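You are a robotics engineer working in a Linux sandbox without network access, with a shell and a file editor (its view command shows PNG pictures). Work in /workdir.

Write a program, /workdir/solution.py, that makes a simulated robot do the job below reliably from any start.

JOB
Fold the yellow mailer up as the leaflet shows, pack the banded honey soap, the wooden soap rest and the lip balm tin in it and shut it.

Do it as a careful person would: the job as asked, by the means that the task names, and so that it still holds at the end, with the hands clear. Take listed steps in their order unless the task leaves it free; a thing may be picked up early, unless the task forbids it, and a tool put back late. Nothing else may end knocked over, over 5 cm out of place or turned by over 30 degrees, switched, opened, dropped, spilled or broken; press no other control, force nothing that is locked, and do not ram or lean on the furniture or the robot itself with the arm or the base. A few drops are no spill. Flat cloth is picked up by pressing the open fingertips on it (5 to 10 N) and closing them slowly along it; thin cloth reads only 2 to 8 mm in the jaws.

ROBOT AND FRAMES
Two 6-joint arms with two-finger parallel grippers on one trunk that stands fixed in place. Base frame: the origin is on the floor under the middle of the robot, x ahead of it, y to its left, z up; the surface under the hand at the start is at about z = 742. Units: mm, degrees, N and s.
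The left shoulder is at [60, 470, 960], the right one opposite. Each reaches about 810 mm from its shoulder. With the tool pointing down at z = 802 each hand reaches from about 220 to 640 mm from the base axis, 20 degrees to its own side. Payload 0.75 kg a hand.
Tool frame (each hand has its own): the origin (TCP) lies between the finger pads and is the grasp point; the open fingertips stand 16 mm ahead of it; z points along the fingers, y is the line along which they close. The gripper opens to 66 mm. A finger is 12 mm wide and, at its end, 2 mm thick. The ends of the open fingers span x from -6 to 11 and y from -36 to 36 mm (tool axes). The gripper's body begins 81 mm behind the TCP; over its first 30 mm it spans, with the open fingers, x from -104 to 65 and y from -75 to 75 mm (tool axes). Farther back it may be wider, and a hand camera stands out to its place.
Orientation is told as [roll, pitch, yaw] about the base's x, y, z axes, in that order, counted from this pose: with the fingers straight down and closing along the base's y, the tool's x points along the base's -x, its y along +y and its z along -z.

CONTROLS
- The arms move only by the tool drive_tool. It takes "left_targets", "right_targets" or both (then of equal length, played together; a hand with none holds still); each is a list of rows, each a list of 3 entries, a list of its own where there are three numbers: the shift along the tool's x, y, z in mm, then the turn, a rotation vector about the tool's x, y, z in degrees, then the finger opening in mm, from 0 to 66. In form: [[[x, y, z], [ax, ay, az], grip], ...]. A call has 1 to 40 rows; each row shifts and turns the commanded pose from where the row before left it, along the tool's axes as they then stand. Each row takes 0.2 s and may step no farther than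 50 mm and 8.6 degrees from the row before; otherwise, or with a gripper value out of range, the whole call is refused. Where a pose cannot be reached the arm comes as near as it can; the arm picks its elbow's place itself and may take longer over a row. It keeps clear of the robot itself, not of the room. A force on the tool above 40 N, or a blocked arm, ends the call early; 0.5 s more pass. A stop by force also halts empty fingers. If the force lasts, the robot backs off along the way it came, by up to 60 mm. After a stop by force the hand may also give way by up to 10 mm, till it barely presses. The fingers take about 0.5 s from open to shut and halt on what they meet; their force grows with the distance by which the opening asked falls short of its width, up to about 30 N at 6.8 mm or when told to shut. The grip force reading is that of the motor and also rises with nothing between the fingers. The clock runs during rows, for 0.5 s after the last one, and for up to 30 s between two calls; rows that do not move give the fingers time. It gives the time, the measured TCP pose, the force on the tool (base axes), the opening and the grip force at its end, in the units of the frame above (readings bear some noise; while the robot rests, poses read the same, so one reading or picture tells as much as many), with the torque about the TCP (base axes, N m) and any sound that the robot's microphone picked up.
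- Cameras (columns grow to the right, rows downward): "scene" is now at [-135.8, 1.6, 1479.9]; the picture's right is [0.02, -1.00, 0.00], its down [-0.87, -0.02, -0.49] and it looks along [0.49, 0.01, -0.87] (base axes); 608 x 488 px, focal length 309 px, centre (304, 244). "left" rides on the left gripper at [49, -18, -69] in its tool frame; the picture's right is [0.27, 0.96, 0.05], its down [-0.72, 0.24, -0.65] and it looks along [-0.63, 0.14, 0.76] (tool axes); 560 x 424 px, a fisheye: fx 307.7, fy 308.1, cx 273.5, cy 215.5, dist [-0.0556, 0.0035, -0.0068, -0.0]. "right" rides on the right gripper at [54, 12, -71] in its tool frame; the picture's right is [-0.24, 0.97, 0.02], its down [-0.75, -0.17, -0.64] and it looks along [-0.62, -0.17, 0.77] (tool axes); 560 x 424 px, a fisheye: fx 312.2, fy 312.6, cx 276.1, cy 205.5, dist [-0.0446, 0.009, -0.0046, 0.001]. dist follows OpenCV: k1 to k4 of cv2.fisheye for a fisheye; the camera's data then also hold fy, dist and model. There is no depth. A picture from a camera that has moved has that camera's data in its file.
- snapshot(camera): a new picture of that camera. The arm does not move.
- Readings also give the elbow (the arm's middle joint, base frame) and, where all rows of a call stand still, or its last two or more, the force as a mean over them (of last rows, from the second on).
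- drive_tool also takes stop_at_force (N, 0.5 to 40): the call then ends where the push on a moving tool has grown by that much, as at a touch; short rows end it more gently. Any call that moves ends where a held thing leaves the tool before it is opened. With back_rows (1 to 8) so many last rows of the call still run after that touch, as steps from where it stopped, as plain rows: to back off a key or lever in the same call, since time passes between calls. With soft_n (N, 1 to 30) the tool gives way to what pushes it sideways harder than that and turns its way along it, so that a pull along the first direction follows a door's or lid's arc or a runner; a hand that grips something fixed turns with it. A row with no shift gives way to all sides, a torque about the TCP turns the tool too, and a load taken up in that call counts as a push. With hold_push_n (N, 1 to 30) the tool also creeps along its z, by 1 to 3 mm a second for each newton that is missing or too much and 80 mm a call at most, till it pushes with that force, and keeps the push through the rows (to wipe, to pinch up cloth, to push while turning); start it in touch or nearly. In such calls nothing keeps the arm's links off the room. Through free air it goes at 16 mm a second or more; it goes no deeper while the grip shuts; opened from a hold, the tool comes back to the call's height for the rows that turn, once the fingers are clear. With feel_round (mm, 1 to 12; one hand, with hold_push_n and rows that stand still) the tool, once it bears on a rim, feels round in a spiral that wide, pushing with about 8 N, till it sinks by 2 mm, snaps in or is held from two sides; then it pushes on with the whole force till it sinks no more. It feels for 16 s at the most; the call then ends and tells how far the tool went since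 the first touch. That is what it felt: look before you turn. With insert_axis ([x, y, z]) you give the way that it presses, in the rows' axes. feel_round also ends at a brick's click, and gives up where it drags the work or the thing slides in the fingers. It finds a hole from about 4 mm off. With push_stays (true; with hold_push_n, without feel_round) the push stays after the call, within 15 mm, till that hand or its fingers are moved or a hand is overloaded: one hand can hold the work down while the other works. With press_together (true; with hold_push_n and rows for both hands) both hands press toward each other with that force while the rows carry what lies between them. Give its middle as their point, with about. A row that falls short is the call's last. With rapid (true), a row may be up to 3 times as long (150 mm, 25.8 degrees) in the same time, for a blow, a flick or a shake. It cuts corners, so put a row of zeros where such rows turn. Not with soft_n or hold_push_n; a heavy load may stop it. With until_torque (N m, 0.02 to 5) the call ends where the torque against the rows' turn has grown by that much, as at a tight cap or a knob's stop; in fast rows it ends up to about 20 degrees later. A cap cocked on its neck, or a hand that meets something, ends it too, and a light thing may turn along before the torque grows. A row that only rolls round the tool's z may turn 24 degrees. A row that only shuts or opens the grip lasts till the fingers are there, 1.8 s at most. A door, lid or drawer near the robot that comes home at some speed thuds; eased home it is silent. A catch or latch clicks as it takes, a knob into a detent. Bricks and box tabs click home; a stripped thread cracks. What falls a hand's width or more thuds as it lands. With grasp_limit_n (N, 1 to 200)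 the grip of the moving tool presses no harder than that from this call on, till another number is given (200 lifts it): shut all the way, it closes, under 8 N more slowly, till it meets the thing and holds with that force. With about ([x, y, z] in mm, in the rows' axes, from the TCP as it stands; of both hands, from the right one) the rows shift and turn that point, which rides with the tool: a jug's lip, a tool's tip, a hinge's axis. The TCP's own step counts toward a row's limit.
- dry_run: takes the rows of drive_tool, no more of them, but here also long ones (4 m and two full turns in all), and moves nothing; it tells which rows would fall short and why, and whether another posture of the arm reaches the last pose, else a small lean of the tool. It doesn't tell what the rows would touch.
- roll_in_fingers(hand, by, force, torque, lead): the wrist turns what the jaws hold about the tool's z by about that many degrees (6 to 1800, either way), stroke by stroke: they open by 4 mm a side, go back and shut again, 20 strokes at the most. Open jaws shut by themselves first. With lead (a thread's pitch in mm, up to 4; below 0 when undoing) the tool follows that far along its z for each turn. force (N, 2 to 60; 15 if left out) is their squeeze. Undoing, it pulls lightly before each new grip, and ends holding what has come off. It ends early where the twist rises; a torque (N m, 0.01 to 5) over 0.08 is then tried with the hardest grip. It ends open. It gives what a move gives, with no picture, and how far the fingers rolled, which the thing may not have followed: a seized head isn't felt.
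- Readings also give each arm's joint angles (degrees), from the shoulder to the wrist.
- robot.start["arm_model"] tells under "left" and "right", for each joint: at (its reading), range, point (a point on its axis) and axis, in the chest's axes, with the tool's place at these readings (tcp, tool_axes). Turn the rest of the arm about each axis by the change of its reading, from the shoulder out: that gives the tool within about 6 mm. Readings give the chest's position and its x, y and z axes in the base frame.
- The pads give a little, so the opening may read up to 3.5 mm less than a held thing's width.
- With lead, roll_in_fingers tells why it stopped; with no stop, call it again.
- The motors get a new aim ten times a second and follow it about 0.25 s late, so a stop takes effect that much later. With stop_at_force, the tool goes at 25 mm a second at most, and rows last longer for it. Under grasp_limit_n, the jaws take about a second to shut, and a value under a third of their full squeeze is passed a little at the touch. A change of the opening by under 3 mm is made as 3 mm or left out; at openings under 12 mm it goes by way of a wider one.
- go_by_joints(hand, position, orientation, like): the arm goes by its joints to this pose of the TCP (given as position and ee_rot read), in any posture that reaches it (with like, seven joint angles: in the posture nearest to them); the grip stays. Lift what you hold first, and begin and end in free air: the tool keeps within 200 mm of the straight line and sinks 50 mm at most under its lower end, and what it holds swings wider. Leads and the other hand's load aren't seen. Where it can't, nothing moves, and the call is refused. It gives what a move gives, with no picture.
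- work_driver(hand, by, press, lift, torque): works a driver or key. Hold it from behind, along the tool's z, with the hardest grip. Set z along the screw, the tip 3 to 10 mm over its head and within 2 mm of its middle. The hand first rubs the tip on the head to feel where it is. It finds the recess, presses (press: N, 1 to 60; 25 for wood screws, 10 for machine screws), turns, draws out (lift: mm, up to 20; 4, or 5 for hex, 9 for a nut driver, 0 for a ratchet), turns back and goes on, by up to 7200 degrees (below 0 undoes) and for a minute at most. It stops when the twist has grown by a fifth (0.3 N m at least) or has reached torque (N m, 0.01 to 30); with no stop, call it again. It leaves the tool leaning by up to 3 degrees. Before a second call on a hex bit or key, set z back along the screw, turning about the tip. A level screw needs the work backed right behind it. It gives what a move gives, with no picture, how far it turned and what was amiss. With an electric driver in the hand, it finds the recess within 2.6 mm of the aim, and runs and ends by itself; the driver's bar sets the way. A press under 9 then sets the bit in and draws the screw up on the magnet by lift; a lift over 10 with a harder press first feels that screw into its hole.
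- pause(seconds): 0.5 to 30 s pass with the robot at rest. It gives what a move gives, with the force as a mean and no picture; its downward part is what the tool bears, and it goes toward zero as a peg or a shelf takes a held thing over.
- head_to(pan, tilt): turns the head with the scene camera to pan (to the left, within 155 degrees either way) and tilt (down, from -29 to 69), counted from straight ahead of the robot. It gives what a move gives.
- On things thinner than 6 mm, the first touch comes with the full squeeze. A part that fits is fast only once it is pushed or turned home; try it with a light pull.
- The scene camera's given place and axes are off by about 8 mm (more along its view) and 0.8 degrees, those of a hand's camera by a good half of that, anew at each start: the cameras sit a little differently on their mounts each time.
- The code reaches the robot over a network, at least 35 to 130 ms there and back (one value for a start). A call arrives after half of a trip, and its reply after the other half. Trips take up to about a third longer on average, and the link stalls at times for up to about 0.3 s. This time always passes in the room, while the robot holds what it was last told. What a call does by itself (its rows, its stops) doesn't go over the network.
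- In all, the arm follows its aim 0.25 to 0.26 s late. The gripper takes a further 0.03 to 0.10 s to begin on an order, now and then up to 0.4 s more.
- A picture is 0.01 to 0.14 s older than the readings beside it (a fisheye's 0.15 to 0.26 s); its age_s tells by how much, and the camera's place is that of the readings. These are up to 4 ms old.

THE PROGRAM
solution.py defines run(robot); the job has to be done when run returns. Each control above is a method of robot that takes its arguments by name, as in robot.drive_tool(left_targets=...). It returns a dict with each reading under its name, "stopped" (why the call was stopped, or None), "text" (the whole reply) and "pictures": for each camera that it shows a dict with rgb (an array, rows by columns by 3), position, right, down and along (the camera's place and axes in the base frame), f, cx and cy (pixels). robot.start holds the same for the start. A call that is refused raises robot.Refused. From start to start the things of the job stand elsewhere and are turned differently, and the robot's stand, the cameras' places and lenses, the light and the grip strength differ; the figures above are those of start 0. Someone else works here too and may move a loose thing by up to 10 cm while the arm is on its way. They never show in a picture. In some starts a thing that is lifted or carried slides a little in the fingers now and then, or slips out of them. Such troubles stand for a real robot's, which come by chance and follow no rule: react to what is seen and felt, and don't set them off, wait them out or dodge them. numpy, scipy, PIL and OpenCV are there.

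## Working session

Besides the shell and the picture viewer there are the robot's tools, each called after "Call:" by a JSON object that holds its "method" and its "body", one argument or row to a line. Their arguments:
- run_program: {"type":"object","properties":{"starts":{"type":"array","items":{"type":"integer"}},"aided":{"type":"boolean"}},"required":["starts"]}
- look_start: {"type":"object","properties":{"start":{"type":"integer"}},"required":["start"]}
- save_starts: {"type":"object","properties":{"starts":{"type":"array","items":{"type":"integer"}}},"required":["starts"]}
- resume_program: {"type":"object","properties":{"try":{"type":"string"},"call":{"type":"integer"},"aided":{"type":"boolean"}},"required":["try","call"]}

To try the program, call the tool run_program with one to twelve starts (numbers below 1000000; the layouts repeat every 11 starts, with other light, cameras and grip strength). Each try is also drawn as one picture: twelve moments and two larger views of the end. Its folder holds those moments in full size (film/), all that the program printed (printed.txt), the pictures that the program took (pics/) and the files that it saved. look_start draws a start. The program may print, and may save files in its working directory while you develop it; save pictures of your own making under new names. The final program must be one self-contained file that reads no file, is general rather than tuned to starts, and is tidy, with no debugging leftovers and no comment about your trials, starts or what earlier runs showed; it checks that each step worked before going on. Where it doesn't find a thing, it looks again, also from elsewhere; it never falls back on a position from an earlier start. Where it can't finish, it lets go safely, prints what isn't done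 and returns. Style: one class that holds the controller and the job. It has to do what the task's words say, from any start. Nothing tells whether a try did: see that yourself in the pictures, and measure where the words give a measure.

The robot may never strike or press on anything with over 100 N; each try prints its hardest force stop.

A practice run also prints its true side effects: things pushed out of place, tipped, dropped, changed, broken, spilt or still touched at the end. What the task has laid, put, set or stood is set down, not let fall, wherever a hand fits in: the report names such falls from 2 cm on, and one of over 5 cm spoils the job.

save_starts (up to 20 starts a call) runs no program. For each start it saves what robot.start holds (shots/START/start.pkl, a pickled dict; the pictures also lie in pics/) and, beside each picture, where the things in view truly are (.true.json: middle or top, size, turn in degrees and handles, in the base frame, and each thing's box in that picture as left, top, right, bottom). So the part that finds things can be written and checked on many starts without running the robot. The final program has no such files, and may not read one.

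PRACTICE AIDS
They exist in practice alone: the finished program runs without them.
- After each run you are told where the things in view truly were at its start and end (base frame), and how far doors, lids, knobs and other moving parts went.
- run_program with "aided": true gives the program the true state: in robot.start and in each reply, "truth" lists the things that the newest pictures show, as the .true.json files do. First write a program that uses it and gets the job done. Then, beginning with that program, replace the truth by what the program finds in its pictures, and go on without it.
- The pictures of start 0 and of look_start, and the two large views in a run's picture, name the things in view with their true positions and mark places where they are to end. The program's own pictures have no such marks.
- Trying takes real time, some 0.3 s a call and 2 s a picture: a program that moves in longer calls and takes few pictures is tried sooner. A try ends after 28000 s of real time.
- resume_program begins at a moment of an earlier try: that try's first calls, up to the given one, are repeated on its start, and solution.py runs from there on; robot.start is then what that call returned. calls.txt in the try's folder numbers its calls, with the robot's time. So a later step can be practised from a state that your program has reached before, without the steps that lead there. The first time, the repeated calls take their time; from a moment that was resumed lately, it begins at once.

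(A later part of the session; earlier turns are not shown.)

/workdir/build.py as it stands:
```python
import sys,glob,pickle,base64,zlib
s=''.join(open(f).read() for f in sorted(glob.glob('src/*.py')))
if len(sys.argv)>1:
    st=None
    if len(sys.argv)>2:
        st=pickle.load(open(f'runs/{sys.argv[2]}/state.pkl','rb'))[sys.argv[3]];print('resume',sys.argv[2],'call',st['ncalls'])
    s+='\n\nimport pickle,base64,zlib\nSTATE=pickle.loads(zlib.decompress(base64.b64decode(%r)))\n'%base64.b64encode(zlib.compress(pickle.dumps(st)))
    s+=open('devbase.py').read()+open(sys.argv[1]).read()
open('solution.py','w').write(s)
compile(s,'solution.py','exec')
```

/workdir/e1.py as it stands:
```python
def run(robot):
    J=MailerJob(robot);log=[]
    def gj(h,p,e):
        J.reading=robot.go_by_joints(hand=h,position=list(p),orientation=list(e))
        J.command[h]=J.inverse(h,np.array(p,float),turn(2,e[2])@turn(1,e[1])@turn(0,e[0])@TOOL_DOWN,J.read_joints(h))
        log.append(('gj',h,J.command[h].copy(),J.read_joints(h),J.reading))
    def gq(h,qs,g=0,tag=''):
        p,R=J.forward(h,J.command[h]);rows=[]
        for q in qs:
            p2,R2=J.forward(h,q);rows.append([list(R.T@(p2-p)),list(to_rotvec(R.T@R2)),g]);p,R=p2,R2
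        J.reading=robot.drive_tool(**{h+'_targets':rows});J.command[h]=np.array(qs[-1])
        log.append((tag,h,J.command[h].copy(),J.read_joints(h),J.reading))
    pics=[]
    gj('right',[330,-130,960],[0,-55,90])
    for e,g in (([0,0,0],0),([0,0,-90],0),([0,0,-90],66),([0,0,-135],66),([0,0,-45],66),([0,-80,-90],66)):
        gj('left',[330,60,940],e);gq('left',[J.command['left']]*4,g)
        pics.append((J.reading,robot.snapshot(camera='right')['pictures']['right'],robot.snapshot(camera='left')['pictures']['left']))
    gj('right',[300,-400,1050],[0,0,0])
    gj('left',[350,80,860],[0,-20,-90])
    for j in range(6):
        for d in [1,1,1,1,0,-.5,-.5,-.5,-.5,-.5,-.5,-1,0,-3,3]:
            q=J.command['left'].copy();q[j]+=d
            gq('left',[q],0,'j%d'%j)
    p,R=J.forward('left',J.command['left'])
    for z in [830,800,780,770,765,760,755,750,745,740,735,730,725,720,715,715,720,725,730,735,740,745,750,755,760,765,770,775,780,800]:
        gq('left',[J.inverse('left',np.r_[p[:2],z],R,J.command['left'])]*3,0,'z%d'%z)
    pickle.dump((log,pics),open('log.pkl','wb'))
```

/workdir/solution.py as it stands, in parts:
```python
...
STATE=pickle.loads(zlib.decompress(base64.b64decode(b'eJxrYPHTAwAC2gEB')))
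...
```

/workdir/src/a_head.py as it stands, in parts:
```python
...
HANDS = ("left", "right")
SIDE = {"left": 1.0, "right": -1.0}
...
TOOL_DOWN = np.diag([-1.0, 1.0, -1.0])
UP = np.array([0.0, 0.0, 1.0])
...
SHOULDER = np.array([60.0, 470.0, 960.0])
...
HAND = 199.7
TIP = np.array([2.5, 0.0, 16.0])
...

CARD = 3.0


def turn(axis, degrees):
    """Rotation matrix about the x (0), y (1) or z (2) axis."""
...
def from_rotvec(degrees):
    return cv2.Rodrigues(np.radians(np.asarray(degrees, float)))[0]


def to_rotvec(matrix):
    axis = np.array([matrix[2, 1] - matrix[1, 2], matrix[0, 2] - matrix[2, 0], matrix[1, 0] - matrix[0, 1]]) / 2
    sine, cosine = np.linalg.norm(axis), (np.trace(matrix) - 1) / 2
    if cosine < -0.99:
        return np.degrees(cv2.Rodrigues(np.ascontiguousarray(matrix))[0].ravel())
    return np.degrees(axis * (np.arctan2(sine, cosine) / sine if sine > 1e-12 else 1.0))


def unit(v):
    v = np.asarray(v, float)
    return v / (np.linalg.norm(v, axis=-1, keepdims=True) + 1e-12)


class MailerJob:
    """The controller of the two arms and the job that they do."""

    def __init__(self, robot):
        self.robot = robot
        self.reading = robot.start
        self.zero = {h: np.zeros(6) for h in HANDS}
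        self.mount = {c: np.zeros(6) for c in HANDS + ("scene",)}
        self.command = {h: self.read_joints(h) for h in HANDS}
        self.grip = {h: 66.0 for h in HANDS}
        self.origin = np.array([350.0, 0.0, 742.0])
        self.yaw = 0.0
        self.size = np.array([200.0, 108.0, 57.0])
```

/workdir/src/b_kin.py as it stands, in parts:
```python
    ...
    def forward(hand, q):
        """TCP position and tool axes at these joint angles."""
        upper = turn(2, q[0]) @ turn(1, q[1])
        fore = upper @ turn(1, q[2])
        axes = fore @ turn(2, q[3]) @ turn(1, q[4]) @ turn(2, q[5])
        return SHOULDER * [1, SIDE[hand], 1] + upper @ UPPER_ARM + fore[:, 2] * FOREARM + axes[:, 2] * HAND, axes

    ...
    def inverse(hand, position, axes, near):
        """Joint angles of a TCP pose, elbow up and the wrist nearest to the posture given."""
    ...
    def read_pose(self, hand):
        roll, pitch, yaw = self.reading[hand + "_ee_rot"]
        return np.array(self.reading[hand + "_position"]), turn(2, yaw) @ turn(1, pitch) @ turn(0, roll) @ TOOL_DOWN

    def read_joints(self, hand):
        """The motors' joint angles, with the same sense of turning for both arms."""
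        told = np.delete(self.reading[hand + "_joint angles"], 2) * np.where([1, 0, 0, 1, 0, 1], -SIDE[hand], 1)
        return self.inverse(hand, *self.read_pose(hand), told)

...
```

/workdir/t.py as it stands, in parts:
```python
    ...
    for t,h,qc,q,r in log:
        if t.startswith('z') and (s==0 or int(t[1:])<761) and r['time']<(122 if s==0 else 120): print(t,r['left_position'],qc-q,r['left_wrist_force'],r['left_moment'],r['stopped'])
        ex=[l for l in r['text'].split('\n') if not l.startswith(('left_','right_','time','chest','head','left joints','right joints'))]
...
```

View /workdir/view/m.png

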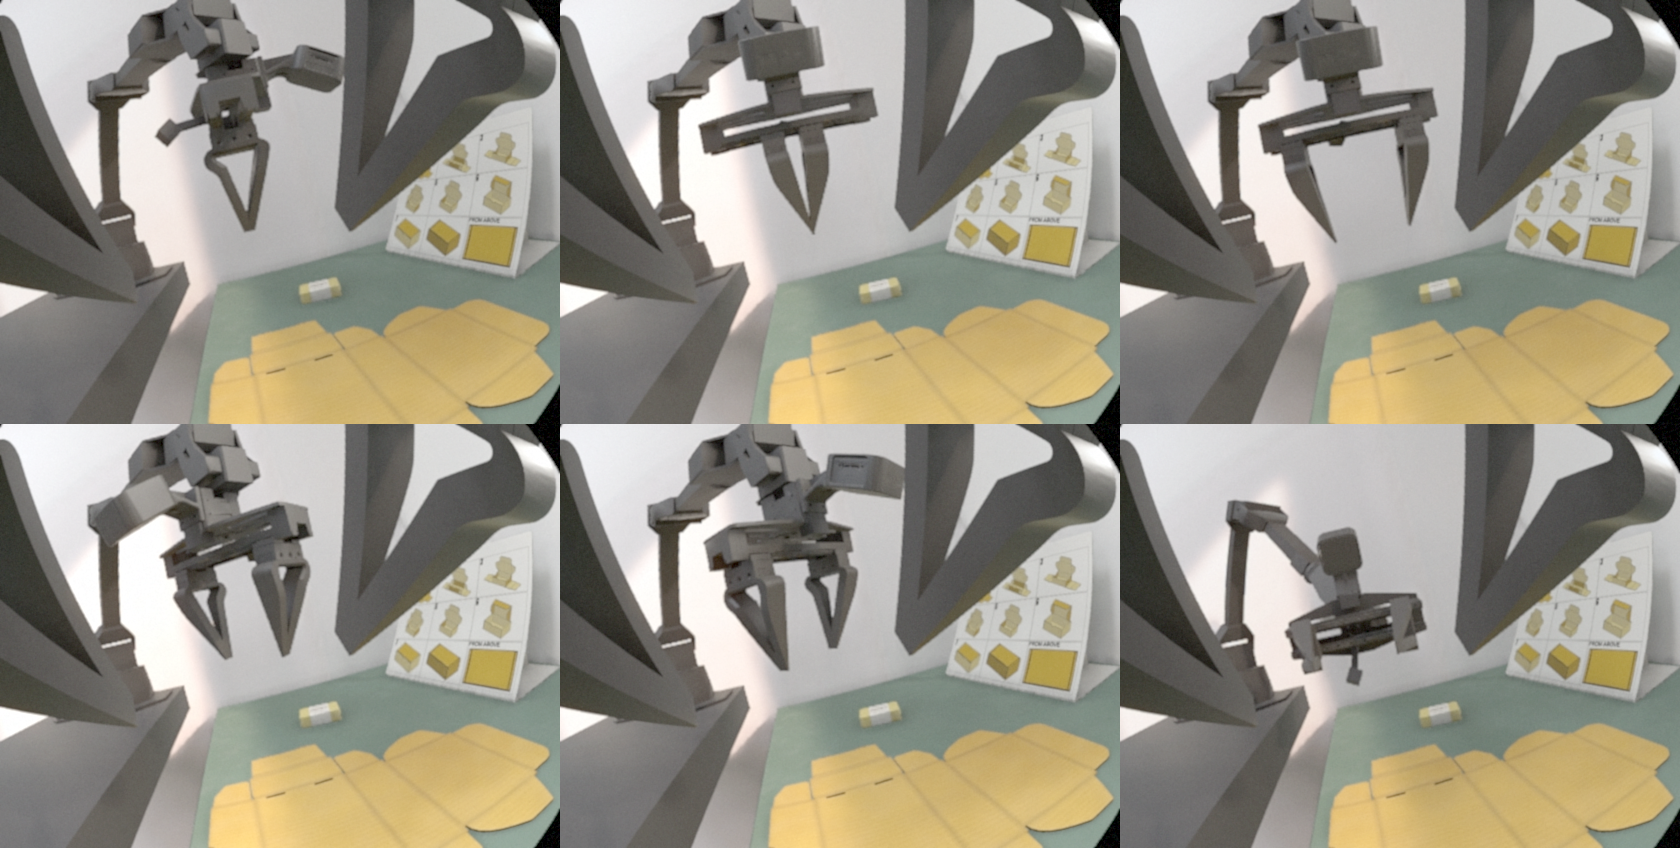

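```bash
cd /workdir
python3 - <<'E'
s=open('src/a_head.py').read()
s=s.replace('''CARD = 3.0
''','''JOINT_SLACK = np.array([0.08, 0.78, 0.42, 0.3, 0.3, 0.25])  # degrees that friction holds each joint back
JOINT_SPRING = np.array([4.0, 4.6, 4.0, 1.4, 1.4, 1.0])  # N m per degree

CARD = 3.0
''')
s=s.replace('''class MailerJob:''','''class Unfinished(Exception):
    """A step of the job could not be done."""


class MailerJob:''')
s=s.replace('''        self.grip = {''','''        self.aim = {h: self.read_joints(h) for h in HANDS}
        self.sag = {h: np.array([0.0, -0.6, 0.2, 0.0, 0.0, 0.0]) for h in HANDS}
        self.drag = {h: np.zeros(6) for h in HANDS}
        self.push = {h: np.zeros(3) for h in HANDS}
        self.grip = {''')
open('src/a_head.py','w').write(s)
E
cat > src/c_move.py <<'E'
    def jacobian(self, hand, q):
        """Motion of the fingertips in mm per radian of each joint."""
        def tips(angles):
            position, axes = self.forward(hand, angles)
            return position + axes @ TIP
        return np.degrees([(tips(q + step) - tips(q)) / 0.01 for step in 0.01 * np.eye(6)]).T

    def joints_for(self, hand, tip, axes, near=None):
        """Motor angles that truly bring the fingertips to this pose."""
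        near = np.array([0, 0, 0, 0, 60.0, 0]) if near is None else near
        return self.inverse(hand, tip - axes @ TIP, axes, near) - self.zero[hand]

    def aimed(self, hand):
        position, axes = self.forward(hand, self.aim[hand] + self.zero[hand])
        return position + axes @ TIP, axes

    def stretch(self, hand, tip, axes):
        """Distance from the shoulder to the wrist at this pose."""
        return np.linalg.norm(tip - axes @ TIP - axes[:, 2] * HAND - SHOULDER * [1, SIDE[hand], 1])

    # ------------------------------------------------------------------ motion

    def send(self, plans):
        """Plays motor angles and openings, row by row. False where the robot did not follow them."""
        count = max(len(plan) for plan in plans.values())
        for first in range(0, count, 40):
            targets = {}
            for hand, plan in plans.items():
                position, axes = self.forward(hand, self.command[hand])
                rows = []
                for k in range(first, min(first + 40, count)):
                    self.command[hand], self.grip[hand] = plan[min(k, len(plan) - 1)]
                    to, to_axes = self.forward(hand, self.command[hand])
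                    rows.append([(axes.T @ (to - position)).tolist(), to_rotvec(axes.T @ to_axes).tolist(), float(self.grip[hand])])
                    position, axes = to, to_axes
                targets[hand + "_targets"] = rows
            self.reading = self.robot.drive_tool(**targets)
            short = [h for h in plans if h + " hand out of reach" in self.reading["text"]]
            if self.reading["stopped"] or short:
                self.take_stock(HANDS if self.reading["stopped"] else short, short)
                return False
        return True

    def take_stock(self, hands, short):
        """After a call that was cut short, the hands' commands start again from where they are."""
        for hand in short:
            self.reading = self.robot.go_by_joints(
                hand=hand, position=self.reading[hand + "_position"], orientation=self.reading[hand + "_ee_rot"],
                like=self.reading[hand + "_joint angles"])
        for hand in hands:
            self.command[hand] = self.read_joints(hand)
            self.aim[hand] = self.read_joints(hand)
            self.push[hand] = np.zeros(3)

    def motor_aim(self, hand):
        """What to ask of the motors so that the soft joints come to the aim and push as wanted."""
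        q = self.aim[hand] + self.sag[hand] + JOINT_SLACK * self.drag[hand]
        if self.push[hand].any():
            q = q + self.jacobian(hand, self.aim[hand]).T @ self.push[hand] / 1000 / JOINT_SPRING
        return q

    def plan(self, hand, stations, step):
        """Rows through the stations: dicts with any of tip, axes, grip, push, step and wait."""
        rows, grip = [], self.grip[hand]
        for station in stations:
            start, (tip, axes), push = self.aim[hand], self.aimed(hand), self.push[hand]
            to, to_axes = station.get("tip", tip), station.get("axes", axes)
            to_push = np.asarray(station.get("push", np.zeros(3) if "tip" in station else push), float)
            grip = station.get("grip", grip)
            swing = to_rotvec(axes.T @ to_axes)
            end = self.joints_for(hand, to, to_axes, station.get("near"))
            wide = np.linalg.norm(swing) > 40 or np.abs(end - start)[3:].max() > 60
            turning = np.abs(end - start)[3:].sum() * 0.7 + np.abs(end - start)[:3].max() * 0.5 if wide else 0
            turning = max(turning, np.linalg.norm(swing))
            count = int(max(1, np.ceil(np.linalg.norm(to - tip) / station.get("step", step)), np.ceil(turning / 6)))
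            for share in np.arange(1, count + 1) / count:
                if wide:
                    near = start + share * (end - start)
                    now = self.forward(hand, near + self.zero[hand])[1]
                else:
                    near, now = self.aim[hand], axes @ from_rotvec(share * swing)
                q = self.joints_for(hand, tip + share * (to - tip), now, near)
                self.drag[hand] = np.clip(self.drag[hand] + (q - self.aim[hand]) / 0.12, -1, 1)
                self.aim[hand], self.push[hand] = q, push + share * (to_push - push)
                rows.append((self.motor_aim(hand), grip))
            rows += [rows[-1]] * station.get("wait", 0)
        return rows

    def move_both(self, stations, step=30.0, free=False):
        """Takes each hand through its stations. After a move in free air the joints' sag is learnt."""
        followed = self.send({hand: self.plan(hand, path, step) for hand, path in stations.items()})
        if followed and free:
            for hand in stations:
                self.sag[hand] = self.sag[hand] + 0.6 * np.clip(self.aim[hand] - self.read_joints(hand), -0.8, 0.8)
        return followed

    def move(self, hand, *stations, step=30.0, free=False):
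        return self.move_both({hand: stations}, step, free)

    def miss(self, hand):
        return self.tip(hand)[0] - self.aimed(hand)[0]

    def settle(self, hand, within=1.5):
        """Corrects the hand in free air until it is where it was sent."""
        for _ in range(3):
            if np.linalg.norm(self.miss(hand)) < within:
                break
            error = self.aim[hand] - self.read_joints(hand)
            self.drag[hand] = np.where(np.abs(error) > 0.07, np.sign(error), self.drag[hand] * 0.5)
            self.send({hand: [(self.motor_aim(hand), self.grip[hand])]})
            self.sag[hand] = self.sag[hand] + 0.6 * np.clip(self.aim[hand] - self.read_joints(hand), -0.8, 0.8)

    @staticmethod
    def attitude(hand, ahead, inward, spin):
        """Tool axes: turned by spin about the vertical, then with the tips swung ahead and inward.

        The angles are those of the left hand; the right hand gets their mirror image."""
        side = SIDE[hand]
        return from_rotvec([-inward * side, -ahead, 0]) @ turn(2, spin * side) @ TOOL_DOWN

    def in_room(self, point):
        """From the mailer's frame (to its back, to its left, up; from the table under its middle) to the base frame."""
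        return self.origin + np.asarray(point, float) @ turn(2, self.yaw).T

    def in_mailer(self, point):
        return (point - self.origin) @ turn(2, self.yaw)

    def at(self, hand, point, attitude, jaw=0.0, push=(0, 0, 0), **more):
        """A station in the mailer's frame, mirrored for the right hand.

        jaw picks the point between the fingertips that is meant, in mm along their line of closing."""
        mirror = np.array([1, SIDE[hand], 1])
        axes = turn(2, self.yaw) @ self.attitude(hand, *attitude)
        tip = self.in_room(mirror * point) - axes[:, 1] * jaw * SIDE[hand]
        return dict(tip=tip, axes=axes, push=turn(2, self.yaw) @ (mirror * push), **more)

    def parked(self, hand):
        return dict(tip=np.array([290.0, 370.0 * SIDE[hand], 1030.0]), axes=self.attitude(hand, 0, 0, -45))

E
cat > src/d_see.py <<'E'
    # ------------------------------------------------------------------ cameras

    def look(self, camera):
        """A new picture, with the arms' angles and with how yellow each pixel is."""
        return self.prepare(camera, self.robot.snapshot(camera=camera)["pictures"][camera])

    def prepare(self, camera, picture):
        view = dict(picture, camera=camera, joints={h: self.read_joints(h) for h in HANDS},
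                    opening={h: self.reading[h + "_grip_width"] for h in HANDS})
        left, _, right = np.linalg.svd(np.stack([view["right"], view["down"], view["along"]], 1))
        place, axes = np.array(view["position"], float), left @ right
        if camera != "scene":
            position, tool = self.read_pose(camera)
            place, axes = tool.T @ (place - position), tool.T @ axes
        rgb = view["rgb"].astype(np.float32)
        soft = cv2.GaussianBlur(rgb, (0, 0), 1.0)
        view["seat"] = place, axes
        view["yellow"] = rgb[..., 0] - rgb[..., 2]
        view["card"] = ((soft[..., 0] - soft[..., 2]) > 0.22 * (soft[..., 0] + soft[..., 2] + 20)) & (
            soft[..., 1] - soft[..., 2] > 0.45 * (soft[..., 0] - soft[..., 2]))
        level = np.median(soft[view["card"]][:, 1]) if view["card"].any() else 140.0
        view["mat"] = (soft[..., 1] > soft[..., 0] + 3) & (soft[..., 1] > 0.38 * level) & ~view["card"]
        return view

    def camera_pose(self, view):
        camera = view["camera"]
        place = view["seat"][0] + self.mount[camera][:3]
        axes = from_rotvec(self.mount[camera][3:]) @ view["seat"][1]
        if camera == "scene":
            return place, axes
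        position, tool = self.forward(camera, view["joints"][camera] + self.zero[camera])
        return position + tool @ place, tool @ axes

    def project(self, view, points, pose=None):
        place, axes = pose or self.camera_pose(view)
        p = (points - place) @ axes
        if "dist" in view:
            radius = np.hypot(p[..., 0], p[..., 1]) + 1e-9
            angle = np.minimum(np.arctan2(radius, p[..., 2]), 1.4)
            scale = angle * np.polyval(np.r_[view["dist"][::-1], 1], angle ** 2) / radius
        else:
            scale = 1 / np.maximum(p[..., 2], 1)
        return np.stack([view["cx"] + view["f"] * scale * p[..., 0],
                         view["cy"] + view.get("fy", view["f"]) * scale * p[..., 1]], -1)

    def rays(self, view, pixels):
        pixels = np.asarray(pixels, float)
        x, y = (pixels[..., 0] - view["cx"]) / view["f"], (pixels[..., 1] - view["cy"]) / view.get("fy", view["f"])
        depth = np.ones_like(x)
        if "dist" in view:
            angle = radius = np.hypot(x, y) + 1e-9
            for _ in range(10):
                angle = radius / np.polyval(np.r_[view["dist"][::-1], 1], angle ** 2)
            depth = radius / np.tan(angle)
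        return unit(np.stack([x, y, depth], -1)) @ self.camera_pose(view)[1].T

    def on_level(self, view, pixels, height):
        place, rays = self.camera_pose(view)[0], self.rays(view, pixels)
        return place + rays * ((height - place[2]) / np.minimum(rays[..., 2:], -1e-3))

    @staticmethod
    def sample(image, pixels, outside=0.0):
        return map_coordinates(np.asarray(image, np.float32), [pixels[..., 1], pixels[..., 0]], order=1, cval=outside)

    # ------------------------------------------------------------------ the flat blank

    @staticmethod
    def cut(size):
        """The measures of the blank that follow from the mailer's length, width and height."""
        length, width, height = size
        return dict(a=width / 2, b=length / 2, h=height, ear=0.44 * width + 2, lid=width - 4, lid_b=length / 2 - 12.4,
                    wing=0.86 * height, tuck=0.9 * height, tuck_b=length / 2 - 16, top=7.0, inner=height - 2.7)

    def rim(self, size):
        """Points along the straight stretches of the flat blank's outline, and their outward normals."""
        c = self.cut(size)
        a, b, h = c["a"], c["b"], c["h"]
        wall, ear, wing = a + h, b - 3 + c["ear"], c["lid_b"] + c["wing"]
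        lid, inner = wall + c["lid"], b + h + c["top"] + c["inner"]
        tuck = lid + c["tuck"]
        stretches = [
            (-wall, 14, -wall, b - 8, 12), (1.7 - wall, b - 3, 3.3 - wall, ear - 29, 3),
            (4.3 - wall, ear - 26, 17 - wall, ear - 2, 3), (20 - wall, ear, -a - 9, ear, 5),
            (2.6 - a, b + h + 4, 5.2 - a, inner - 3, 8), (-0.3 * a, inner, 0.3 * a, inner, 6),
            (a - 5.2, inner - 3, a - 2.6, b + h + 4, 8), (a + 9, ear, wall - 20, ear, 5),
            (wall - 17, ear - 2, wall - 4.3, ear - 26, 3), (wall + 0.92 * a, wing, lid - 27, wing, 5),
            (lid - 23, wing - 2, lid - 6.4, b - 10, 7), (lid + 3, c["tuck_b"], tuck - 24, c["tuck_b"], 4),
            (tuck, c["tuck_b"] - 24, tuck, 0, 10)]
        points, normals = [], []
        for u0, v0, u1, v1, count in stretches:
            share = (np.arange(count)[:, None] + 0.5) / count
            points.append([u0, v0, CARD] + share * [u1 - u0, v1 - v0, 0])
            normals.append(np.tile(unit([v0 - v1, u1 - u0, 0]), (count, 1)))
        points, normals = np.vstack(points), np.vstack(normals)
        return np.vstack([points, points * [1, -1, 1]]), np.vstack([normals, normals * [1, -1, 1]])

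    def match_rim(self, view, reach, pose=None):
        """Seeks the step from card to mat across each point of the outline, up to reach pixels away."""
        points, normals = self.rim(self.size)
        pixels = self.project(view, self.in_room(points), pose)
        along = unit(self.project(view, self.in_room(points + np.cross(normals, UP)), pose) - pixels)
        out = np.stack([-along[:, 1], along[:, 0]], 1)
        out *= np.sign(((self.project(view, self.in_room(points + normals), pose) - pixels) * out).sum(1))[:, None]
        offsets = np.arange(-reach - 6, reach + 6.01, 0.5)
        line = pixels[:, None] + offsets[None, :, None] * out[:, None]
        yellow = self.sample(view["yellow"], line)
        drop = (yellow[:, 10:-14] - yellow[:, 14:-10]) * (
            (self.sample(view["mat"], line)[:, 24:] > 0.5) & (self.sample(view["card"], line)[:, 5:-19] > 0.5))
        best, index = drop.argmax(1), np.arange(len(points))
        found = (drop[index, best] > 15) & (best > 0) & (best < drop.shape[1] - 1)
        flank = yellow[index[:, None], best[:, None] + np.arange(6, 19)]
        shift = (((flank - flank[:, -1:]) / np.maximum(flank[:, :1] - flank[:, -1:], 1)).sum(1) - 6.5) / 2
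        return found, pixels + out * (offsets[best + 12] + np.clip(shift, -2, 2))[:, None], out

    def rim_errors(self, view, match, points, pose=None):
        found, pixels, out = match
        return ((self.project(view, points[found], pose) - pixels[found]) * out[found]).sum(1)

    def find_blank(self, view):
        """Finds the flat blank in the scene picture. Gives the share of its outline that was seen."""
        x, y = np.meshgrid(np.arange(-100, 1000, 4.0), np.arange(-700, 700, 4.0), indexing="ij")
        pixels = self.project(view, np.stack([x, y, np.full_like(x, self.origin[2])], -1))
        card = self.sample(view["card"], pixels) - self.sample(view["mat"], pixels)
        points, normals = self.rim(self.size)
        best = -np.inf
        for yaw in range(-180, 180, 4):
            pattern = np.zeros((161, 161), np.float32)
            for depth in (-30, -20, -10, 10, 20):
                cells = np.round((points + depth * normals) @ turn(2, yaw).T / 4).astype(int) + 80
                np.add.at(pattern, (cells[:, 0], cells[:, 1]), -np.sign(depth))
            _, score, _, (column, row) = cv2.minMaxLoc(cv2.matchTemplate(card, pattern, cv2.TM_CCORR))
            if score > best:
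                best, self.yaw = score, float(yaw)
                self.origin = np.array([x[row + 80, 0], y[0, column + 80], self.origin[2]])
        usual = self.size.copy()
        for reach in (10, 6, 4, 2):
            match = self.match_rim(view, reach)

            def errors(p):
                self.origin, self.yaw, self.size = np.r_[p[:2], self.origin[2]], p[2], p[3:]
                return np.r_[self.rim_errors(view, match, self.in_room(self.rim(self.size)[0])), (p[3:] - usual) / 20]
            errors(least_squares(errors, np.r_[self.origin[:2], self.yaw, self.size], loss="soft_l1", f_scale=reach / 6).x)
        return match[0].mean()

    def align_camera(self, view):
        """The pose of a hand's camera from the blank's outline alone, or None."""
        place, axes = self.camera_pose(view)
        points, normals = self.rim(self.size)
        inside = self.in_room(np.vstack([points - 4 * normals, points - 12 * normals]))
        outside = self.in_room(np.vstack([points + 4 * normals, points + 12 * normals]))
        card, mat = (np.pad(view[k], 100) for k in ("card", "mat"))
        shifts = np.stack(np.meshgrid(np.arange(-60, 61, 4), np.arange(-60, 61, 4)), -1).reshape(-1, 1, 2)
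        guesses = []
        for roll in range(-8, 9, 2):
            pose = place, axes @ turn(2, roll)
            hits = True
            for image, where in ((card, inside), (mat, outside)):
                cells = np.clip(np.round(self.project(view, where, pose)).astype(int) + shifts + 100, 0,
                                np.array(card.shape[::-1]) - 1)
                hits = hits & image[cells[..., 1], cells[..., 0]]
            score = hits.sum(1)
            dx, dy = np.degrees(shifts[score.argmax(), 0] / view["f"])
            guesses.append((score.max(), to_rotvec(turn(2, roll) @ from_rotvec([dy, -dx, 0]))))
        results, rim = [], self.in_room(points)

        def posed(p):
            return place + p[:3], axes @ from_rotvec(p[3:])
        for _, swing in sorted(guesses, key=lambda g: -g[0])[:3]:
            p = np.r_[np.zeros(3), swing]
            for reach in (20, 12, 6, 3):
                match = self.match_rim(view, reach, posed(p))
                p = least_squares(lambda p: np.r_[self.rim_errors(view, match, rim, posed(p)), p[:3] / 20, p[3:] / 8],
                                  p, loss="cauchy", f_scale=reach / 5, max_nfev=12).x
            results.append(((np.abs(self.rim_errors(view, match, rim, posed(p))) < 1).sum(), posed(p)))
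        agreed, pose = max(results, key=lambda r: r[0])
        return pose if agreed >= 35 else None

    def adjust(self, views, matches):
        """Fits the blank, the joints' zeros and the cameras' seats to all pictures of the outline."""
        cameras = HANDS + ("scene",)
        spread = np.r_[[1.0, 0.6, 0.6, 3, 3, 3] * 2, [5, 5, 5, 0.4, 0.4, 0.4] * 2, [8, 8, 10, 0.8, 0.8, 0.8]]

        def errors(p):
            self.origin, self.yaw, self.size = p[:3], p[3], p[4:7]
            self.zero = dict(zip(HANDS, p[7:19].reshape(2, 6)))
            self.mount = dict(zip(cameras, p[19:].reshape(3, 6)))
            rim = self.in_room(self.rim(self.size)[0])
            seen = np.concatenate([self.rim_errors(v, m, rim) for v, m in zip(views, matches)])
            return np.r_[np.sign(seen) * np.sqrt(2 * np.sqrt(1 + seen ** 2) - 2), 1.5 * p[7:] / spread]
        start = np.concatenate([self.origin, [self.yaw], self.size] + [self.zero[h] for h in HANDS]
                               + [self.mount[c] for c in cameras])
        return np.median(np.abs(errors(least_squares(errors, start, x_scale="jac", max_nfev=30).x)))

    def survey(self):
        """Finds the blank and, from pictures of it, how far each arm and camera is from its readings."""
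        self.move_both({h: [dict(tip=np.r_[self.aimed(h)[0][:2], 1030.0]), self.parked(h)] for h in HANDS}, free=True)
        for pan, tilt in ((3, 55), (25, 55), (-20, 55), (3, 40)):
            self.reading = self.robot.head_to(pan=pan, tilt=tilt)
            self.reading = self.robot.pause(seconds=0.5)
            scene = self.look("scene")
            if self.find_blank(scene) > 0.5:
                break
        else:
            raise Unfinished("the flat mailer was not found")
        views, matches = [scene], [self.match_rim(scene, 2)]
        stands = [((-20, 110, 200), (-10, -10, -90)), ((30, 190, 90), (0, 35, -90)), ((90, 70, 110), (5, 5, -170)),
                  ((-60, 90, 110), (25, 0, -40)), ((-50, 80, 130), (-15, 25, 0)), ((0, 20, 140), (0, 15, 75))]
        for hand in HANDS:
            for offset, attitude in stands:
                tip, axes = self.origin + np.array(offset) * [1, SIDE[hand], 1], self.attitude(hand, *attitude)
                tip[0] = max(tip[0], 290)
                while self.stretch(hand, tip, axes) > 580:
                    tip[1] += 5 * SIDE[hand]
                self.move(hand, dict(tip=tip, axes=axes, wait=2), step=40, free=True)
                view = self.look(hand)
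                pose = self.align_camera(view)
                if pose:
                    views.append(view)
                    matches.append(self.match_rim(view, 2, pose))
            self.move(hand, self.parked(hand), step=40, free=True)
        self.adjust(views, matches)
        misfit = self.adjust(views, [self.match_rim(v, 4) for v in views])
        return views, misfit

E
cat > devbase.py <<'E'
import time,copy
np.set_printoptions(precision=1,suppress=True,linewidth=200)
class Spy:
    def __init__(s,robot): s.r=robot;s.start=robot.start;s.Refused=robot.Refused;s.n=STATE['ncalls'] if STATE else 0;s.T={};s.fresh=set();s.eat(robot.start)
    def eat(s,r):
        for t in r.get('truth') or []: n=t['name'].replace('yellow mailer ','');s.T[n]=t;s.fresh.add(n)
    def __getattr__(s,k):
        def f(**kw):
            r=getattr(s.r,k)(**kw);s.n+=1;s.eat(r)
            ex=[l for l in r['text'].split('\n') if not l.startswith(('left_','right_','time','chest','head','left joints','right joints','taken','stops so far'))]
            if ex and k!='dry_run': print('  !!',s.n,k,ex)
            return r
        return f
class Dev(MailerJob):
    def __init__(s,robot):
        spy=Spy(robot)
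        if STATE:
            s.__dict__.update({k:v for k,v in STATE.items() if k!='ncalls'});s.robot=spy
        else: MailerJob.__init__(s,spy)
        s.states={};s.views=[]
    def mark(s,name):
        s.states[name]=dict(copy.deepcopy({k:v for k,v in s.__dict__.items() if k not in('robot','states','views')}),ncalls=s.robot.n)
        s.states[name]['reading']={k:v for k,v in s.reading.items() if k not in('pictures','truth')}
        pickle.dump(s.states,open('state.pkl','wb'));print('== mark',name,'call',s.robot.n,'t',s.reading['time'])
    def look(s,c):
        v=MailerJob.look(s,c)
        s.views.append(dict({k:x for k,x in v.items() if not(isinstance(x,np.ndarray) and x.ndim>=2 and x.size>999 and k!='rgb')},n=s.robot.n,truth=copy.deepcopy(s.robot.T),state={k:copy.deepcopy(x) for k,x in s.__dict__.items() if k in('origin','yaw','size','zero','mount','folds')}))
        return v
    def dump(s): pickle.dump(s.views,open('views.pkl','wb'))
    def tr(s,tag='',hands=HANDS):
        T=s.robot.T;ab=lambda n:''.join(w[0] for w in n.split()) if n!='lid' else n
        out=f'{s.robot.n} {tag}:'
        for h in hands:
            out+=f" {h[0].upper()}{s.in_mailer(s.tip(h)[0])} m{s.miss(h)@turn(2,s.yaw)} F{np.array(s.reading[h+'_wrist_force'])@turn(2,s.yaw)}"
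        m=T.get('yellow mailer')
        if m: out+=f" box{s.in_mailer(np.array(m['centre']))} y{m['yaw']+90-s.yaw:.1f} t{m['tilt']} "
        print(out+' '.join(f"{ab(n)}={t['now']:.0f}"+('' if n in s.robot.fresh else '?') for n,t in sorted(T.items()) if abs(t.get('now',0))>.9))
        s.robot.fresh=set()
def run(robot):
    J=Dev(robot)
    try: experiment(J)
    finally: J.dump();print('.'+' '*2600)
E
cat > e2.py <<'E'
def experiment(J):
    t=time.process_time()
    views,m=J.survey()
    print(len(views),m,J.origin,J.yaw,J.size,J.zero,J.mount,'cpu',time.process_time()-t);J.tr()
    J.mark('survey')
    for h in HANDS:
        for p,att in (((0,50,0),(0,20,-90)),((-30,70,0),(0,35,0)),((30,70,0),(10,10,70))):
            J.move(h,J.at(h,np.add(p,[0,0,60]),att,grip=0),free=True);J.tr('hi',[h])
            J.move(h,J.at(h,np.add(p,[0,0,12]),att),step=10,free=True);J.tr('lo',[h])
            J.settle(h);J.tr('set',[h])
            J.move(h,J.at(h,np.add(p,[0,0,4]),att),dict(push=(0,0,-10),wait=1),step=4);J.tr('press',[h])
            J.move(h,J.at(h,np.add(p,[0,0,60]),att),step=10,free=True);J.tr('up',[h])
        J.move(h,J.parked(h),free=True)
    h='left'
    for att,p in (((0,0,-90),(150,100,745)),((20,0,-90),(150,100,745)),((0,0,0),(150,100,745)),((0,0,-90),(100,100,820))):
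        for x in (0,1):
            tip,axes=np.array(p)+[0 if x else 150,0,0],J.attitude(h,*att)
            sv=copy.deepcopy((J.aim,J.drag));rows=[];P,R=J.forward(h,J.command[h])
            J.aim,J.drag=sv
        for X in range(300,99,-10):
            to=np.array([X,p[1],p[2]])-axes@TIP;rows.append([(R.T@(to-P)).tolist(),to_rotvec(R.T@axes).tolist(),66]);P,R=to,axes
        print(att,p,J.robot.dry_run(left_targets=rows)['text'][:600])
E
python3 build.py e2.py
```

```text
(no output)
```

Call:
{"method": "run_program", "body": {
  "starts": [3],
  "aided": true
}}

```text
start 3: the program ran to its end; ended at 149 s after 64 calls; force stops 0; side effects: none; picture: runs/005_start3/film.png
truly, at the start (base frame, mm): yellow mailer middle [354.0, 41.0, 741.0], turned -91.0 degrees; banded honey soap middle [450.0, 353.0, 751.0], turned -13.0 degrees; yellow mailer inside top [359.0, 41.0, 742.0], turned -91.0 degrees; wooden soap rest middle [540.0, -209.0, 747.0], turned -3.0 degrees; lip balm tin middle [330.0, -267.0, 748.0], turned -117.0 degrees; yellow mailer right inner wall middle [353.0, -140.0, 741.0], turned to 0.0 degrees (shut 90.0, open 0.0); yellow mailer right wall top middle [353.0, -110.0, 741.0], turned to 0.0 degrees (shut 90.0, open 0.0); yellow mailer right outer wall middle [353.0, -80.0, 741.0], turned to -0.0 degrees (shut 90.0, open 0.0); yellow mailer right front ear middle [271.0, -73.0, 741.0], turned to -0.0 degrees (shut 90.0, open 0.0); yellow mailer right back ear middle [435.0, -75.0, 741.0], turned to 0.0 degrees (shut 90.0, open 0.0); yellow mailer left outer wall middle [356.0, 161.0, 741.0], turned to -0.0 degrees (shut 90.0, open 0.0); yellow mailer left wall top middle [356.0, 191.0, 741.0], turned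 to 0.0 degrees (shut 90.0, open 0.0); yellow mailer left front ear middle [274.0, 156.0, 741.0], turned to -0.0 degrees (shut 90.0, open 0.0); yellow mailer left inner wall middle [356.0, 221.0, 741.0], turned to 0.0 degrees (shut 90.0, open 0.0); yellow mailer front wall middle [271.0, 42.0, 741.0], turned to 0.0 degrees (shut 90.0, open 0.0); yellow mailer left back ear middle [438.0, 154.0, 741.0], turned to 0.0 degrees (shut 90.0, open 0.0)
truly, at the end (base frame, mm): yellow mailer middle [346.0, 41.0, 741.0], turned -91.0 degrees; banded honey soap middle [450.0, 353.0, 751.0], turned -13.0 degrees; yellow mailer inside top [351.0, 41.0, 742.0], turned -91.0 degrees; wooden soap rest middle [540.0, -209.0, 747.0], turned -3.0 degrees; lip balm tin middle [330.0, -267.0, 748.0], turned -117.0 degrees; yellow mailer left inner wall middle [348.0, 221.0, 741.0], turned to -0.0 degrees (shut 90.0, open 0.0); yellow mailer left wall top middle [348.0, 191.0, 741.0], turned to -0.0 degrees (shut 90.0, open 0.0); yellow mailer left outer wall middle [348.0, 161.0, 741.0], turned to 0.0 degrees (shut 90.0, open 0.0); yellow mailer left front ear middle [266.0, 156.0, 741.0], turned to 0.0 degrees (shut 90.0, open 0.0); yellow mailer right inner wall middle [345.0, -140.0, 741.0], turned to -0.0 degrees (shut 90.0, open 0.0); yellow mailer left back ear middle [429.0, 154.0, 741.0], turned to 0.0 degrees (shut 90.0, open 0.0); yellow mailer right wall top middle [345.0, -110.0, 741.0], turned to -0.0 degrees (shut 90.0, open 0.0); yellow mailer right outer wall middle [345.0, -80.0, 741.0], turned to 0.0 degrees (shut 90.0, open 0.0); yellow mailer right front ear middle [263.0, -73.0, 741.0], turned to 0.0 degrees (shut 90.0, open 0.0); yellow mailer left lid wing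 middle [513.0, 140.0, 741.0], turned to 0.0 degrees (shut 90.0, open 0.0); yellow mailer right back ear middle [427.0, -74.0, 741.0], turned to 0.0 degrees (shut 90.0, open 0.0)
truly, parts that move: yellow mailer right inner wall turns from 90 (shut) to 0 (open) degrees: 0 at the start, 0 to 0 on the way, -0 at the end; yellow mailer right wall top turns from 90 (shut) to 0 (open) degrees: 0 at the start, 0 to 0 on the way, -0 at the end; yellow mailer right outer wall turns from 90 (shut) to 0 (open) degrees: -0 at the start, -0 to -0 on the way, 0 at the end; yellow mailer right front ear turns from 90 (shut) to 0 (open) degrees: -0 at the start, -0 to -0 on the way, 0 at the end; yellow mailer right back ear turns from 90 (shut) to 0 (open) degrees: 0 at the start, 0 to 0 on the way, 0 at the end; yellow mailer left outer wall turns from 90 (shut) to 0 (open) degrees: -0 at the start, -0 to -0 on the way, 0 at the end; yellow mailer left wall top turns from 90 (shut) to 0 (open) degrees: 0 at the start, 0 to 0 on the way, -0 at the end; yellow mailer left front ear turns from 90 (shut) to 0 (open) degrees: -0 at the start, -0 to -0 on the way, 0 at the end
```

```bash
cd /workdir && cat $(ls -d runs/* | tail -1)/printed.txt
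```

```text
13 0.20984618792355852 [348.4  43.2 739.4] 0.002295781806212298 [188.1 113.1  54. ] {'left': array([-0.1,  0.1,  0.2,  2.6,  2.9,  0.2]), 'right': array([ 1.8,  0.3, -0.5, -3.1,  0.4, -3.7])} {'left': array([ 3.2, -0.8, -4.3, -0.1,  0.4,  0. ]), 'right': array([-0.2, -0.9,  2. ,  0.1,  0.2, -0.1]), 'scene': array([0.2, 0.4, 5.9, 0.2, 0.3, 0.4])} cpu 3.226292308
30 : L[-69.  341.1 291.8] m[-3.6  1.2  2.1] F[ 0.5  0.8 -0.5] R[ -56.8 -416.5  293.3] m[-1.   0.2  1.1] F[2.3 1.3 0.5] box[ 5.6 -2.2  1.6] y-1.0 t0 
== mark survey call 30 t 76.8
31 hi: L[ 0.1 48.2 56.3] m[ 0.1 -1.8 -3.7] F[-2.1  1.   0. ] box[ 5.6 -2.2  1.6] y-1.0 t0 
32 lo: L[-2.1 49.7 10.5] m[-2.1 -0.3 -1.5] F[-1.2 -0.3  0. ] box[ 5.6 -2.2  1.6] y-1.0 t0 
33 set: L[ 0.3 49.1 12. ] m[ 0.3 -0.9  0. ] F[ 1.4 -1.7 -2.3] box[ 5.6 -2.2  1.6] y-1.0 t0 
34 press: L[-0.2 49.2  5. ] m[-0.2 -0.8  1. ] F[-2.3  1.9 17.5] box[ 5.6 -2.2  1.6] y-1.0 t0 
35 up: L[-0. 51. 60.] m[-0.  1.  0.] F[ 0.1 -0.2 -1.6] box[ 4.6 -0.2  1.6] y-1.0 t0 
36 hi: L[-28.4  69.   59.9] m[ 1.6 -1.  -0.1] F[ 2.7 -1.5 -2. ] box[ 4.6 -0.2  1.6] y-1.0 t0 
37 lo: L[-30.2  70.1  13.1] m[-0.2  0.1  1.1] F[-1.   0.7  1.9] box[ 4.6 -0.2  1.6] y-1.0 t0 
37 set: L[-30.2  70.1  13.1] m[-0.2  0.1  1.1] F[-1.   0.7  1.9] box[ 4.6 -0.2  1.6] y-1.0 t0 
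38 press: L[-29.2  69.6   3.8] m[ 0.8 -0.4 -0.2] F[-1.7  2.4 15.2] box[ 4.6 -0.2  1.6] y-1.0 t0 
39 up: L[-33.3  72.8  58.6] m[-3.3  2.8 -1.4] F[-1.2  0.3 -2. ] box[3.6 0.8 1.6] y-1.0 t0 
40 hi: L[33.1 67.8 60.5] m[ 3.1 -2.2  0.5] F[-1.   1.   0.9] box[3.6 0.8 1.6] y-1.0 t0 
41 lo: L[29.5 70.6 11.2] m[-0.5  0.6 -0.8] F[-1.   0.5  0.4] box[3.6 0.8 1.6] y-1.0 t0 
41 set: L[29.5 70.6 11.2] m[-0.5  0.6 -0.8] F[-1.   0.5  0.4] box[3.6 0.8 1.6] y-1.0 t0 
42 press: L[30.2 69.5  3.2] m[ 0.2 -0.5 -0.8] F[-0.5 -1.4 13.5] box[3.6 0.8 1.6] y-1.0 t0 
43 up: L[29.8 68.6 60.2] m[-0.2 -1.4  0.2] F[ 0.3  0.1 -1.5] box[1.6 2.8 1.6] y-0.0 t0 
45 hi: R[ -3.3 -48.2  55.5] m[-3.3  1.8 -4.5] F[-2.  -1.9  0.9] box[1.6 2.8 1.6] y-0.0 t0 
46 lo: R[ -4.3 -48.9   9.6] m[-4.3  1.1 -2.4] F[0.  0.2 0.8] box[1.6 2.8 1.6] y-0.0 t0 
48 set: R[ -0.4 -49.9  10.7] m[-0.4  0.1 -1.3] F[ 1.1  1.1 -1.7] box[1.6 2.8 1.6] y-0.0 t0 
49 press: R[  0.4 -49.7   6.5] m[0.4 0.3 2.5] F[-2.6 -5.1 16.2] box[1.6 2.8 1.6] y-0.0 t0 
50 up: R[  2.2 -51.2  62.2] m[ 2.2 -1.2  2.2] F[ 0.1  0.4 -2.2] box[0.6 0.8 1.6] y-0.0 t0 
51 hi: R[-27.7 -69.1  62.1] m[2.3 0.9 2.1] F[ 0.9  1.5 -2. ] box[0.6 0.8 1.6] y-0.0 t0 
52 lo: R[-28.  -69.5  13.5] m[2.  0.5 1.5] F[-1.  -2.5  1.3] box[0.6 0.8 1.6] y-0.0 t0 
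53 set: R[-28.9 -69.4  12.4] m[1.1 0.6 0.4] F[0.6 0.4 0.5] box[0.6 0.8 1.6] y-0.0 t0 
54 press: R[-30.5 -69.6   4.8] m[-0.5  0.4  0.8] F[-0.9 -5.6 15.2] box[1.6 1.8 1.6] y-0.0 t0 
55 up: R[-32.8 -71.4  60.2] m[-2.8 -1.4  0.2] F[ 1.9  0.8 -1. ] box[-0.4 -0.2  1.6] y-0.0 t0 
56 hi: R[ 31.2 -71.   60.5] m[ 1.2 -1.   0.5] F[-1.3 -3.1  0.7] box[-0.4 -0.2  1.6] y-0.0 t0 
57 lo: R[ 30. -70.  12.] m[-0.  0.  0.] F[ 0.5 -1.9  0.8] box[-0.4 -0.2  1.6] y-0.0 t0 
57 set: R[ 30. -70.  12.] m[-0.  0.  0.] F[ 0.5 -1.9  0.8] box[-0.4 -0.2  1.6] y-0.0 t0 
58 press: R[ 29.9 -69.9   4.6] m[-0.1  0.1  0.6] F[-1.7 -3.4 18.5] box[-0.4 -0.2  1.6] y-0.0 t0 
59 up: R[ 29.1 -68.3  57.8] m[-0.9  1.7 -2.2] F[ 0.   0.1 -1.5] box[-2.4 -2.2  1.6] y-1.0 t0 
(0, 0, -90) (150, 100, 745) left hand would fall short: row 12, 13, 14, 15, 16, 17, 18, 19, 20, 21 (row 12: the arm would meet the robot's body; short by 12.0 mm and 0.0 degrees; no clear posture reaches the last pose from here)
(20, 0, -90) (150, 100, 745) left hand would fall short: row 3, 4, 5, 6, 7, 8, 9, 10, 11, 12, 13, 14, 15, 16, 17, 18, 19, 20, 21 (row 3: the arm would meet the robot's body; short by 5.0 mm and 0.0 degrees; no clear posture reaches the last pose from here)
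(0, 0, 0) (150, 100, 745) left hand would fall short: row 12, 13, 14, 15, 16, 17, 18, 19, 20, 21 (row 12: the arm would meet the robot's body; short by 11.0 mm and 0.0 degrees; no clear posture reaches the last pose from here)
(0, 0, -90) (100, 100, 820) left hand would fall short: row 14, 15, 16, 17, 18, 19, 20, 21 (row 14: the arm would meet the robot's body; short by 9.0 mm and 0.0 degrees; no clear posture reaches the last pose from here)
.                                                                                                                                                                                                                                                                                                                                                                                                                                                                                                                                                                                                                                                                                                                                                                                                                                                                                                                                                                                                                                                                                                                                                                                                                                                                                                                                                                                                                                                                                                                                                                                                                                                                                                                                                                                                                                                                                                                                                                                                                                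                                                                                                                                                                                                                                                                                                                                                                                                                                                                                                                                                                                                                                                                        
```

```bash
cd /workdir
cat > p <<'E'
#!/bin/bash
n=$(ls -d /workdir/runs/* | tail -1 | sed 's/_.*//')
for d in ${n}_*; do echo "## $d"; sed 's/  */ /g; s/\[ /[/g' $d/printed.txt | cut -c1-${1:-260}; done
E
chmod +x p
python3 - <<'E'
s=open('devbase.py').read()
s=s.replace('''    def dump(s)''','''    def true_pose(s):
        m=s.robot.T['yellow mailer'];return np.array(m['centre']),m['yaw']+90
    def sync(s):
        c,y=s.true_pose()
        if not hasattr(s,'toff'): s.toff=(s.origin-c,s.yaw-y)
        s.origin=np.r_[(c+s.toff[0])[:2],s.origin[2]];s.yaw=y+s.toff[1]
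    def dump(s)''')
open('devbase.py','w').write(s)
E
cat > e3.py <<'E'
def arc(r,ang): return r*np.cos(np.radians(ang)),r*np.sin(np.radians(ang))
def experiment(J):
    J.sync();c=J.cut(J.size);a,b,H=c['a'],c['b'],c['h']
    att=(0,20,-90)
    J.move_both({h:[J.at(h,(0,b+25,60),att,grip=40)] for h in HANDS},free=True)
    J.move_both({h:[J.at(h,(0,b+25,15),att,step=15),J.at(h,(0,b+25,5),att),dict(push=(0,0,-6),wait=1)] for h in HANDS},step=4);J.tr('press')
    J.origin=J.origin+[70,0,0];J.yaw+=8
    J.move_both({h:[J.at(h,(0,b+25,5),att,push=(0,0,-6))] for h in HANDS},step=8);J.tr('drag')
    J.yaw-=8
    J.move_both({h:[J.at(h,(0,b+25,5),att,push=(0,0,-6))] for h in HANDS},step=8);J.tr('drag')
    J.move_both({h:[dict(push=(0,0,0)),J.at(h,(0,b+25,60),att)] for h in HANDS},step=10);J.tr('up');J.sync()
    h='right';att=(0,35,-90)
    J.move(h,J.at(h,(15,60,60),att,grip=40),J.at(h,(15,60,15),att,step=15),J.at(h,(15,60,5),att,step=4),dict(push=(0,0,-12),wait=1));J.tr('hold',[h])
    h='left';att=(20,10,-90);v=45
    def P(r,ang,**k):
        du,z=arc(r,ang);return J.at(h,(-a-du,v,z+1.5),att,jaw=-33,**k)
    J.move(h,J.at(h,(-a-H-8,v,50),att,jaw=-33,grip=66),J.at(h,(-a-H-8,v,10),att,jaw=-33,step=10),free=True);J.settle(h);J.tr('above',[h])
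    J.move(h,J.at(h,(-a-H-8,v,1),att,jaw=-33,step=3));J.tr('down',[h])
    J.move(h,J.at(h,(-a-H+1,v,1),att,jaw=-33,step=2,push=(4,0,0)));J.tr('touch',[h]);J.look(h)
    for r,ang in ((H-2,5),(H-3,10),(H-5,20),(H-10,30),(H-15,45)):
        J.move(h,P(r,ang,push=(3,0,0)),step=3);J.tr(ang,[h])
    J.look(h)
    J.move(h,P(H-15,30),P(H-15,10),step=5);J.tr('back',[h])
    for ang in (30,60,75,90):
        J.move(h,P(H-15,ang),step=5);J.tr(ang,[h])
    J.look(h)
    J.move(h,P(H-15,60),P(H-15,30),step=5);J.tr('back',[h])
    att=(0,10,-90)
    for ang in (60,90,105,120):
        J.move(h,P(H-15,ang),step=5);J.tr(ang,[h])
    J.look(h);J.look('scene')
    J.move(h,P(H-15,90),P(H-15,60),step=5);J.tr('back',[h])
    J.reading=J.robot.pause(seconds=10);J.tr('wait',[h])
    for ang in (90,120,135,150):
        J.move(h,P(H-15,ang),step=5);J.tr(ang,[h])
    J.look(h)
    J.move(h,P(H-15,120),P(H-15,90),P(H-15,60),step=5);J.tr('back',[h])
    J.reading=J.robot.pause(seconds=10);J.tr('wait',[h])
    J.mark('front')
E
python3 build.py e3.py 005_start3 survey
```

```text
resume 005_start3 call 30
```

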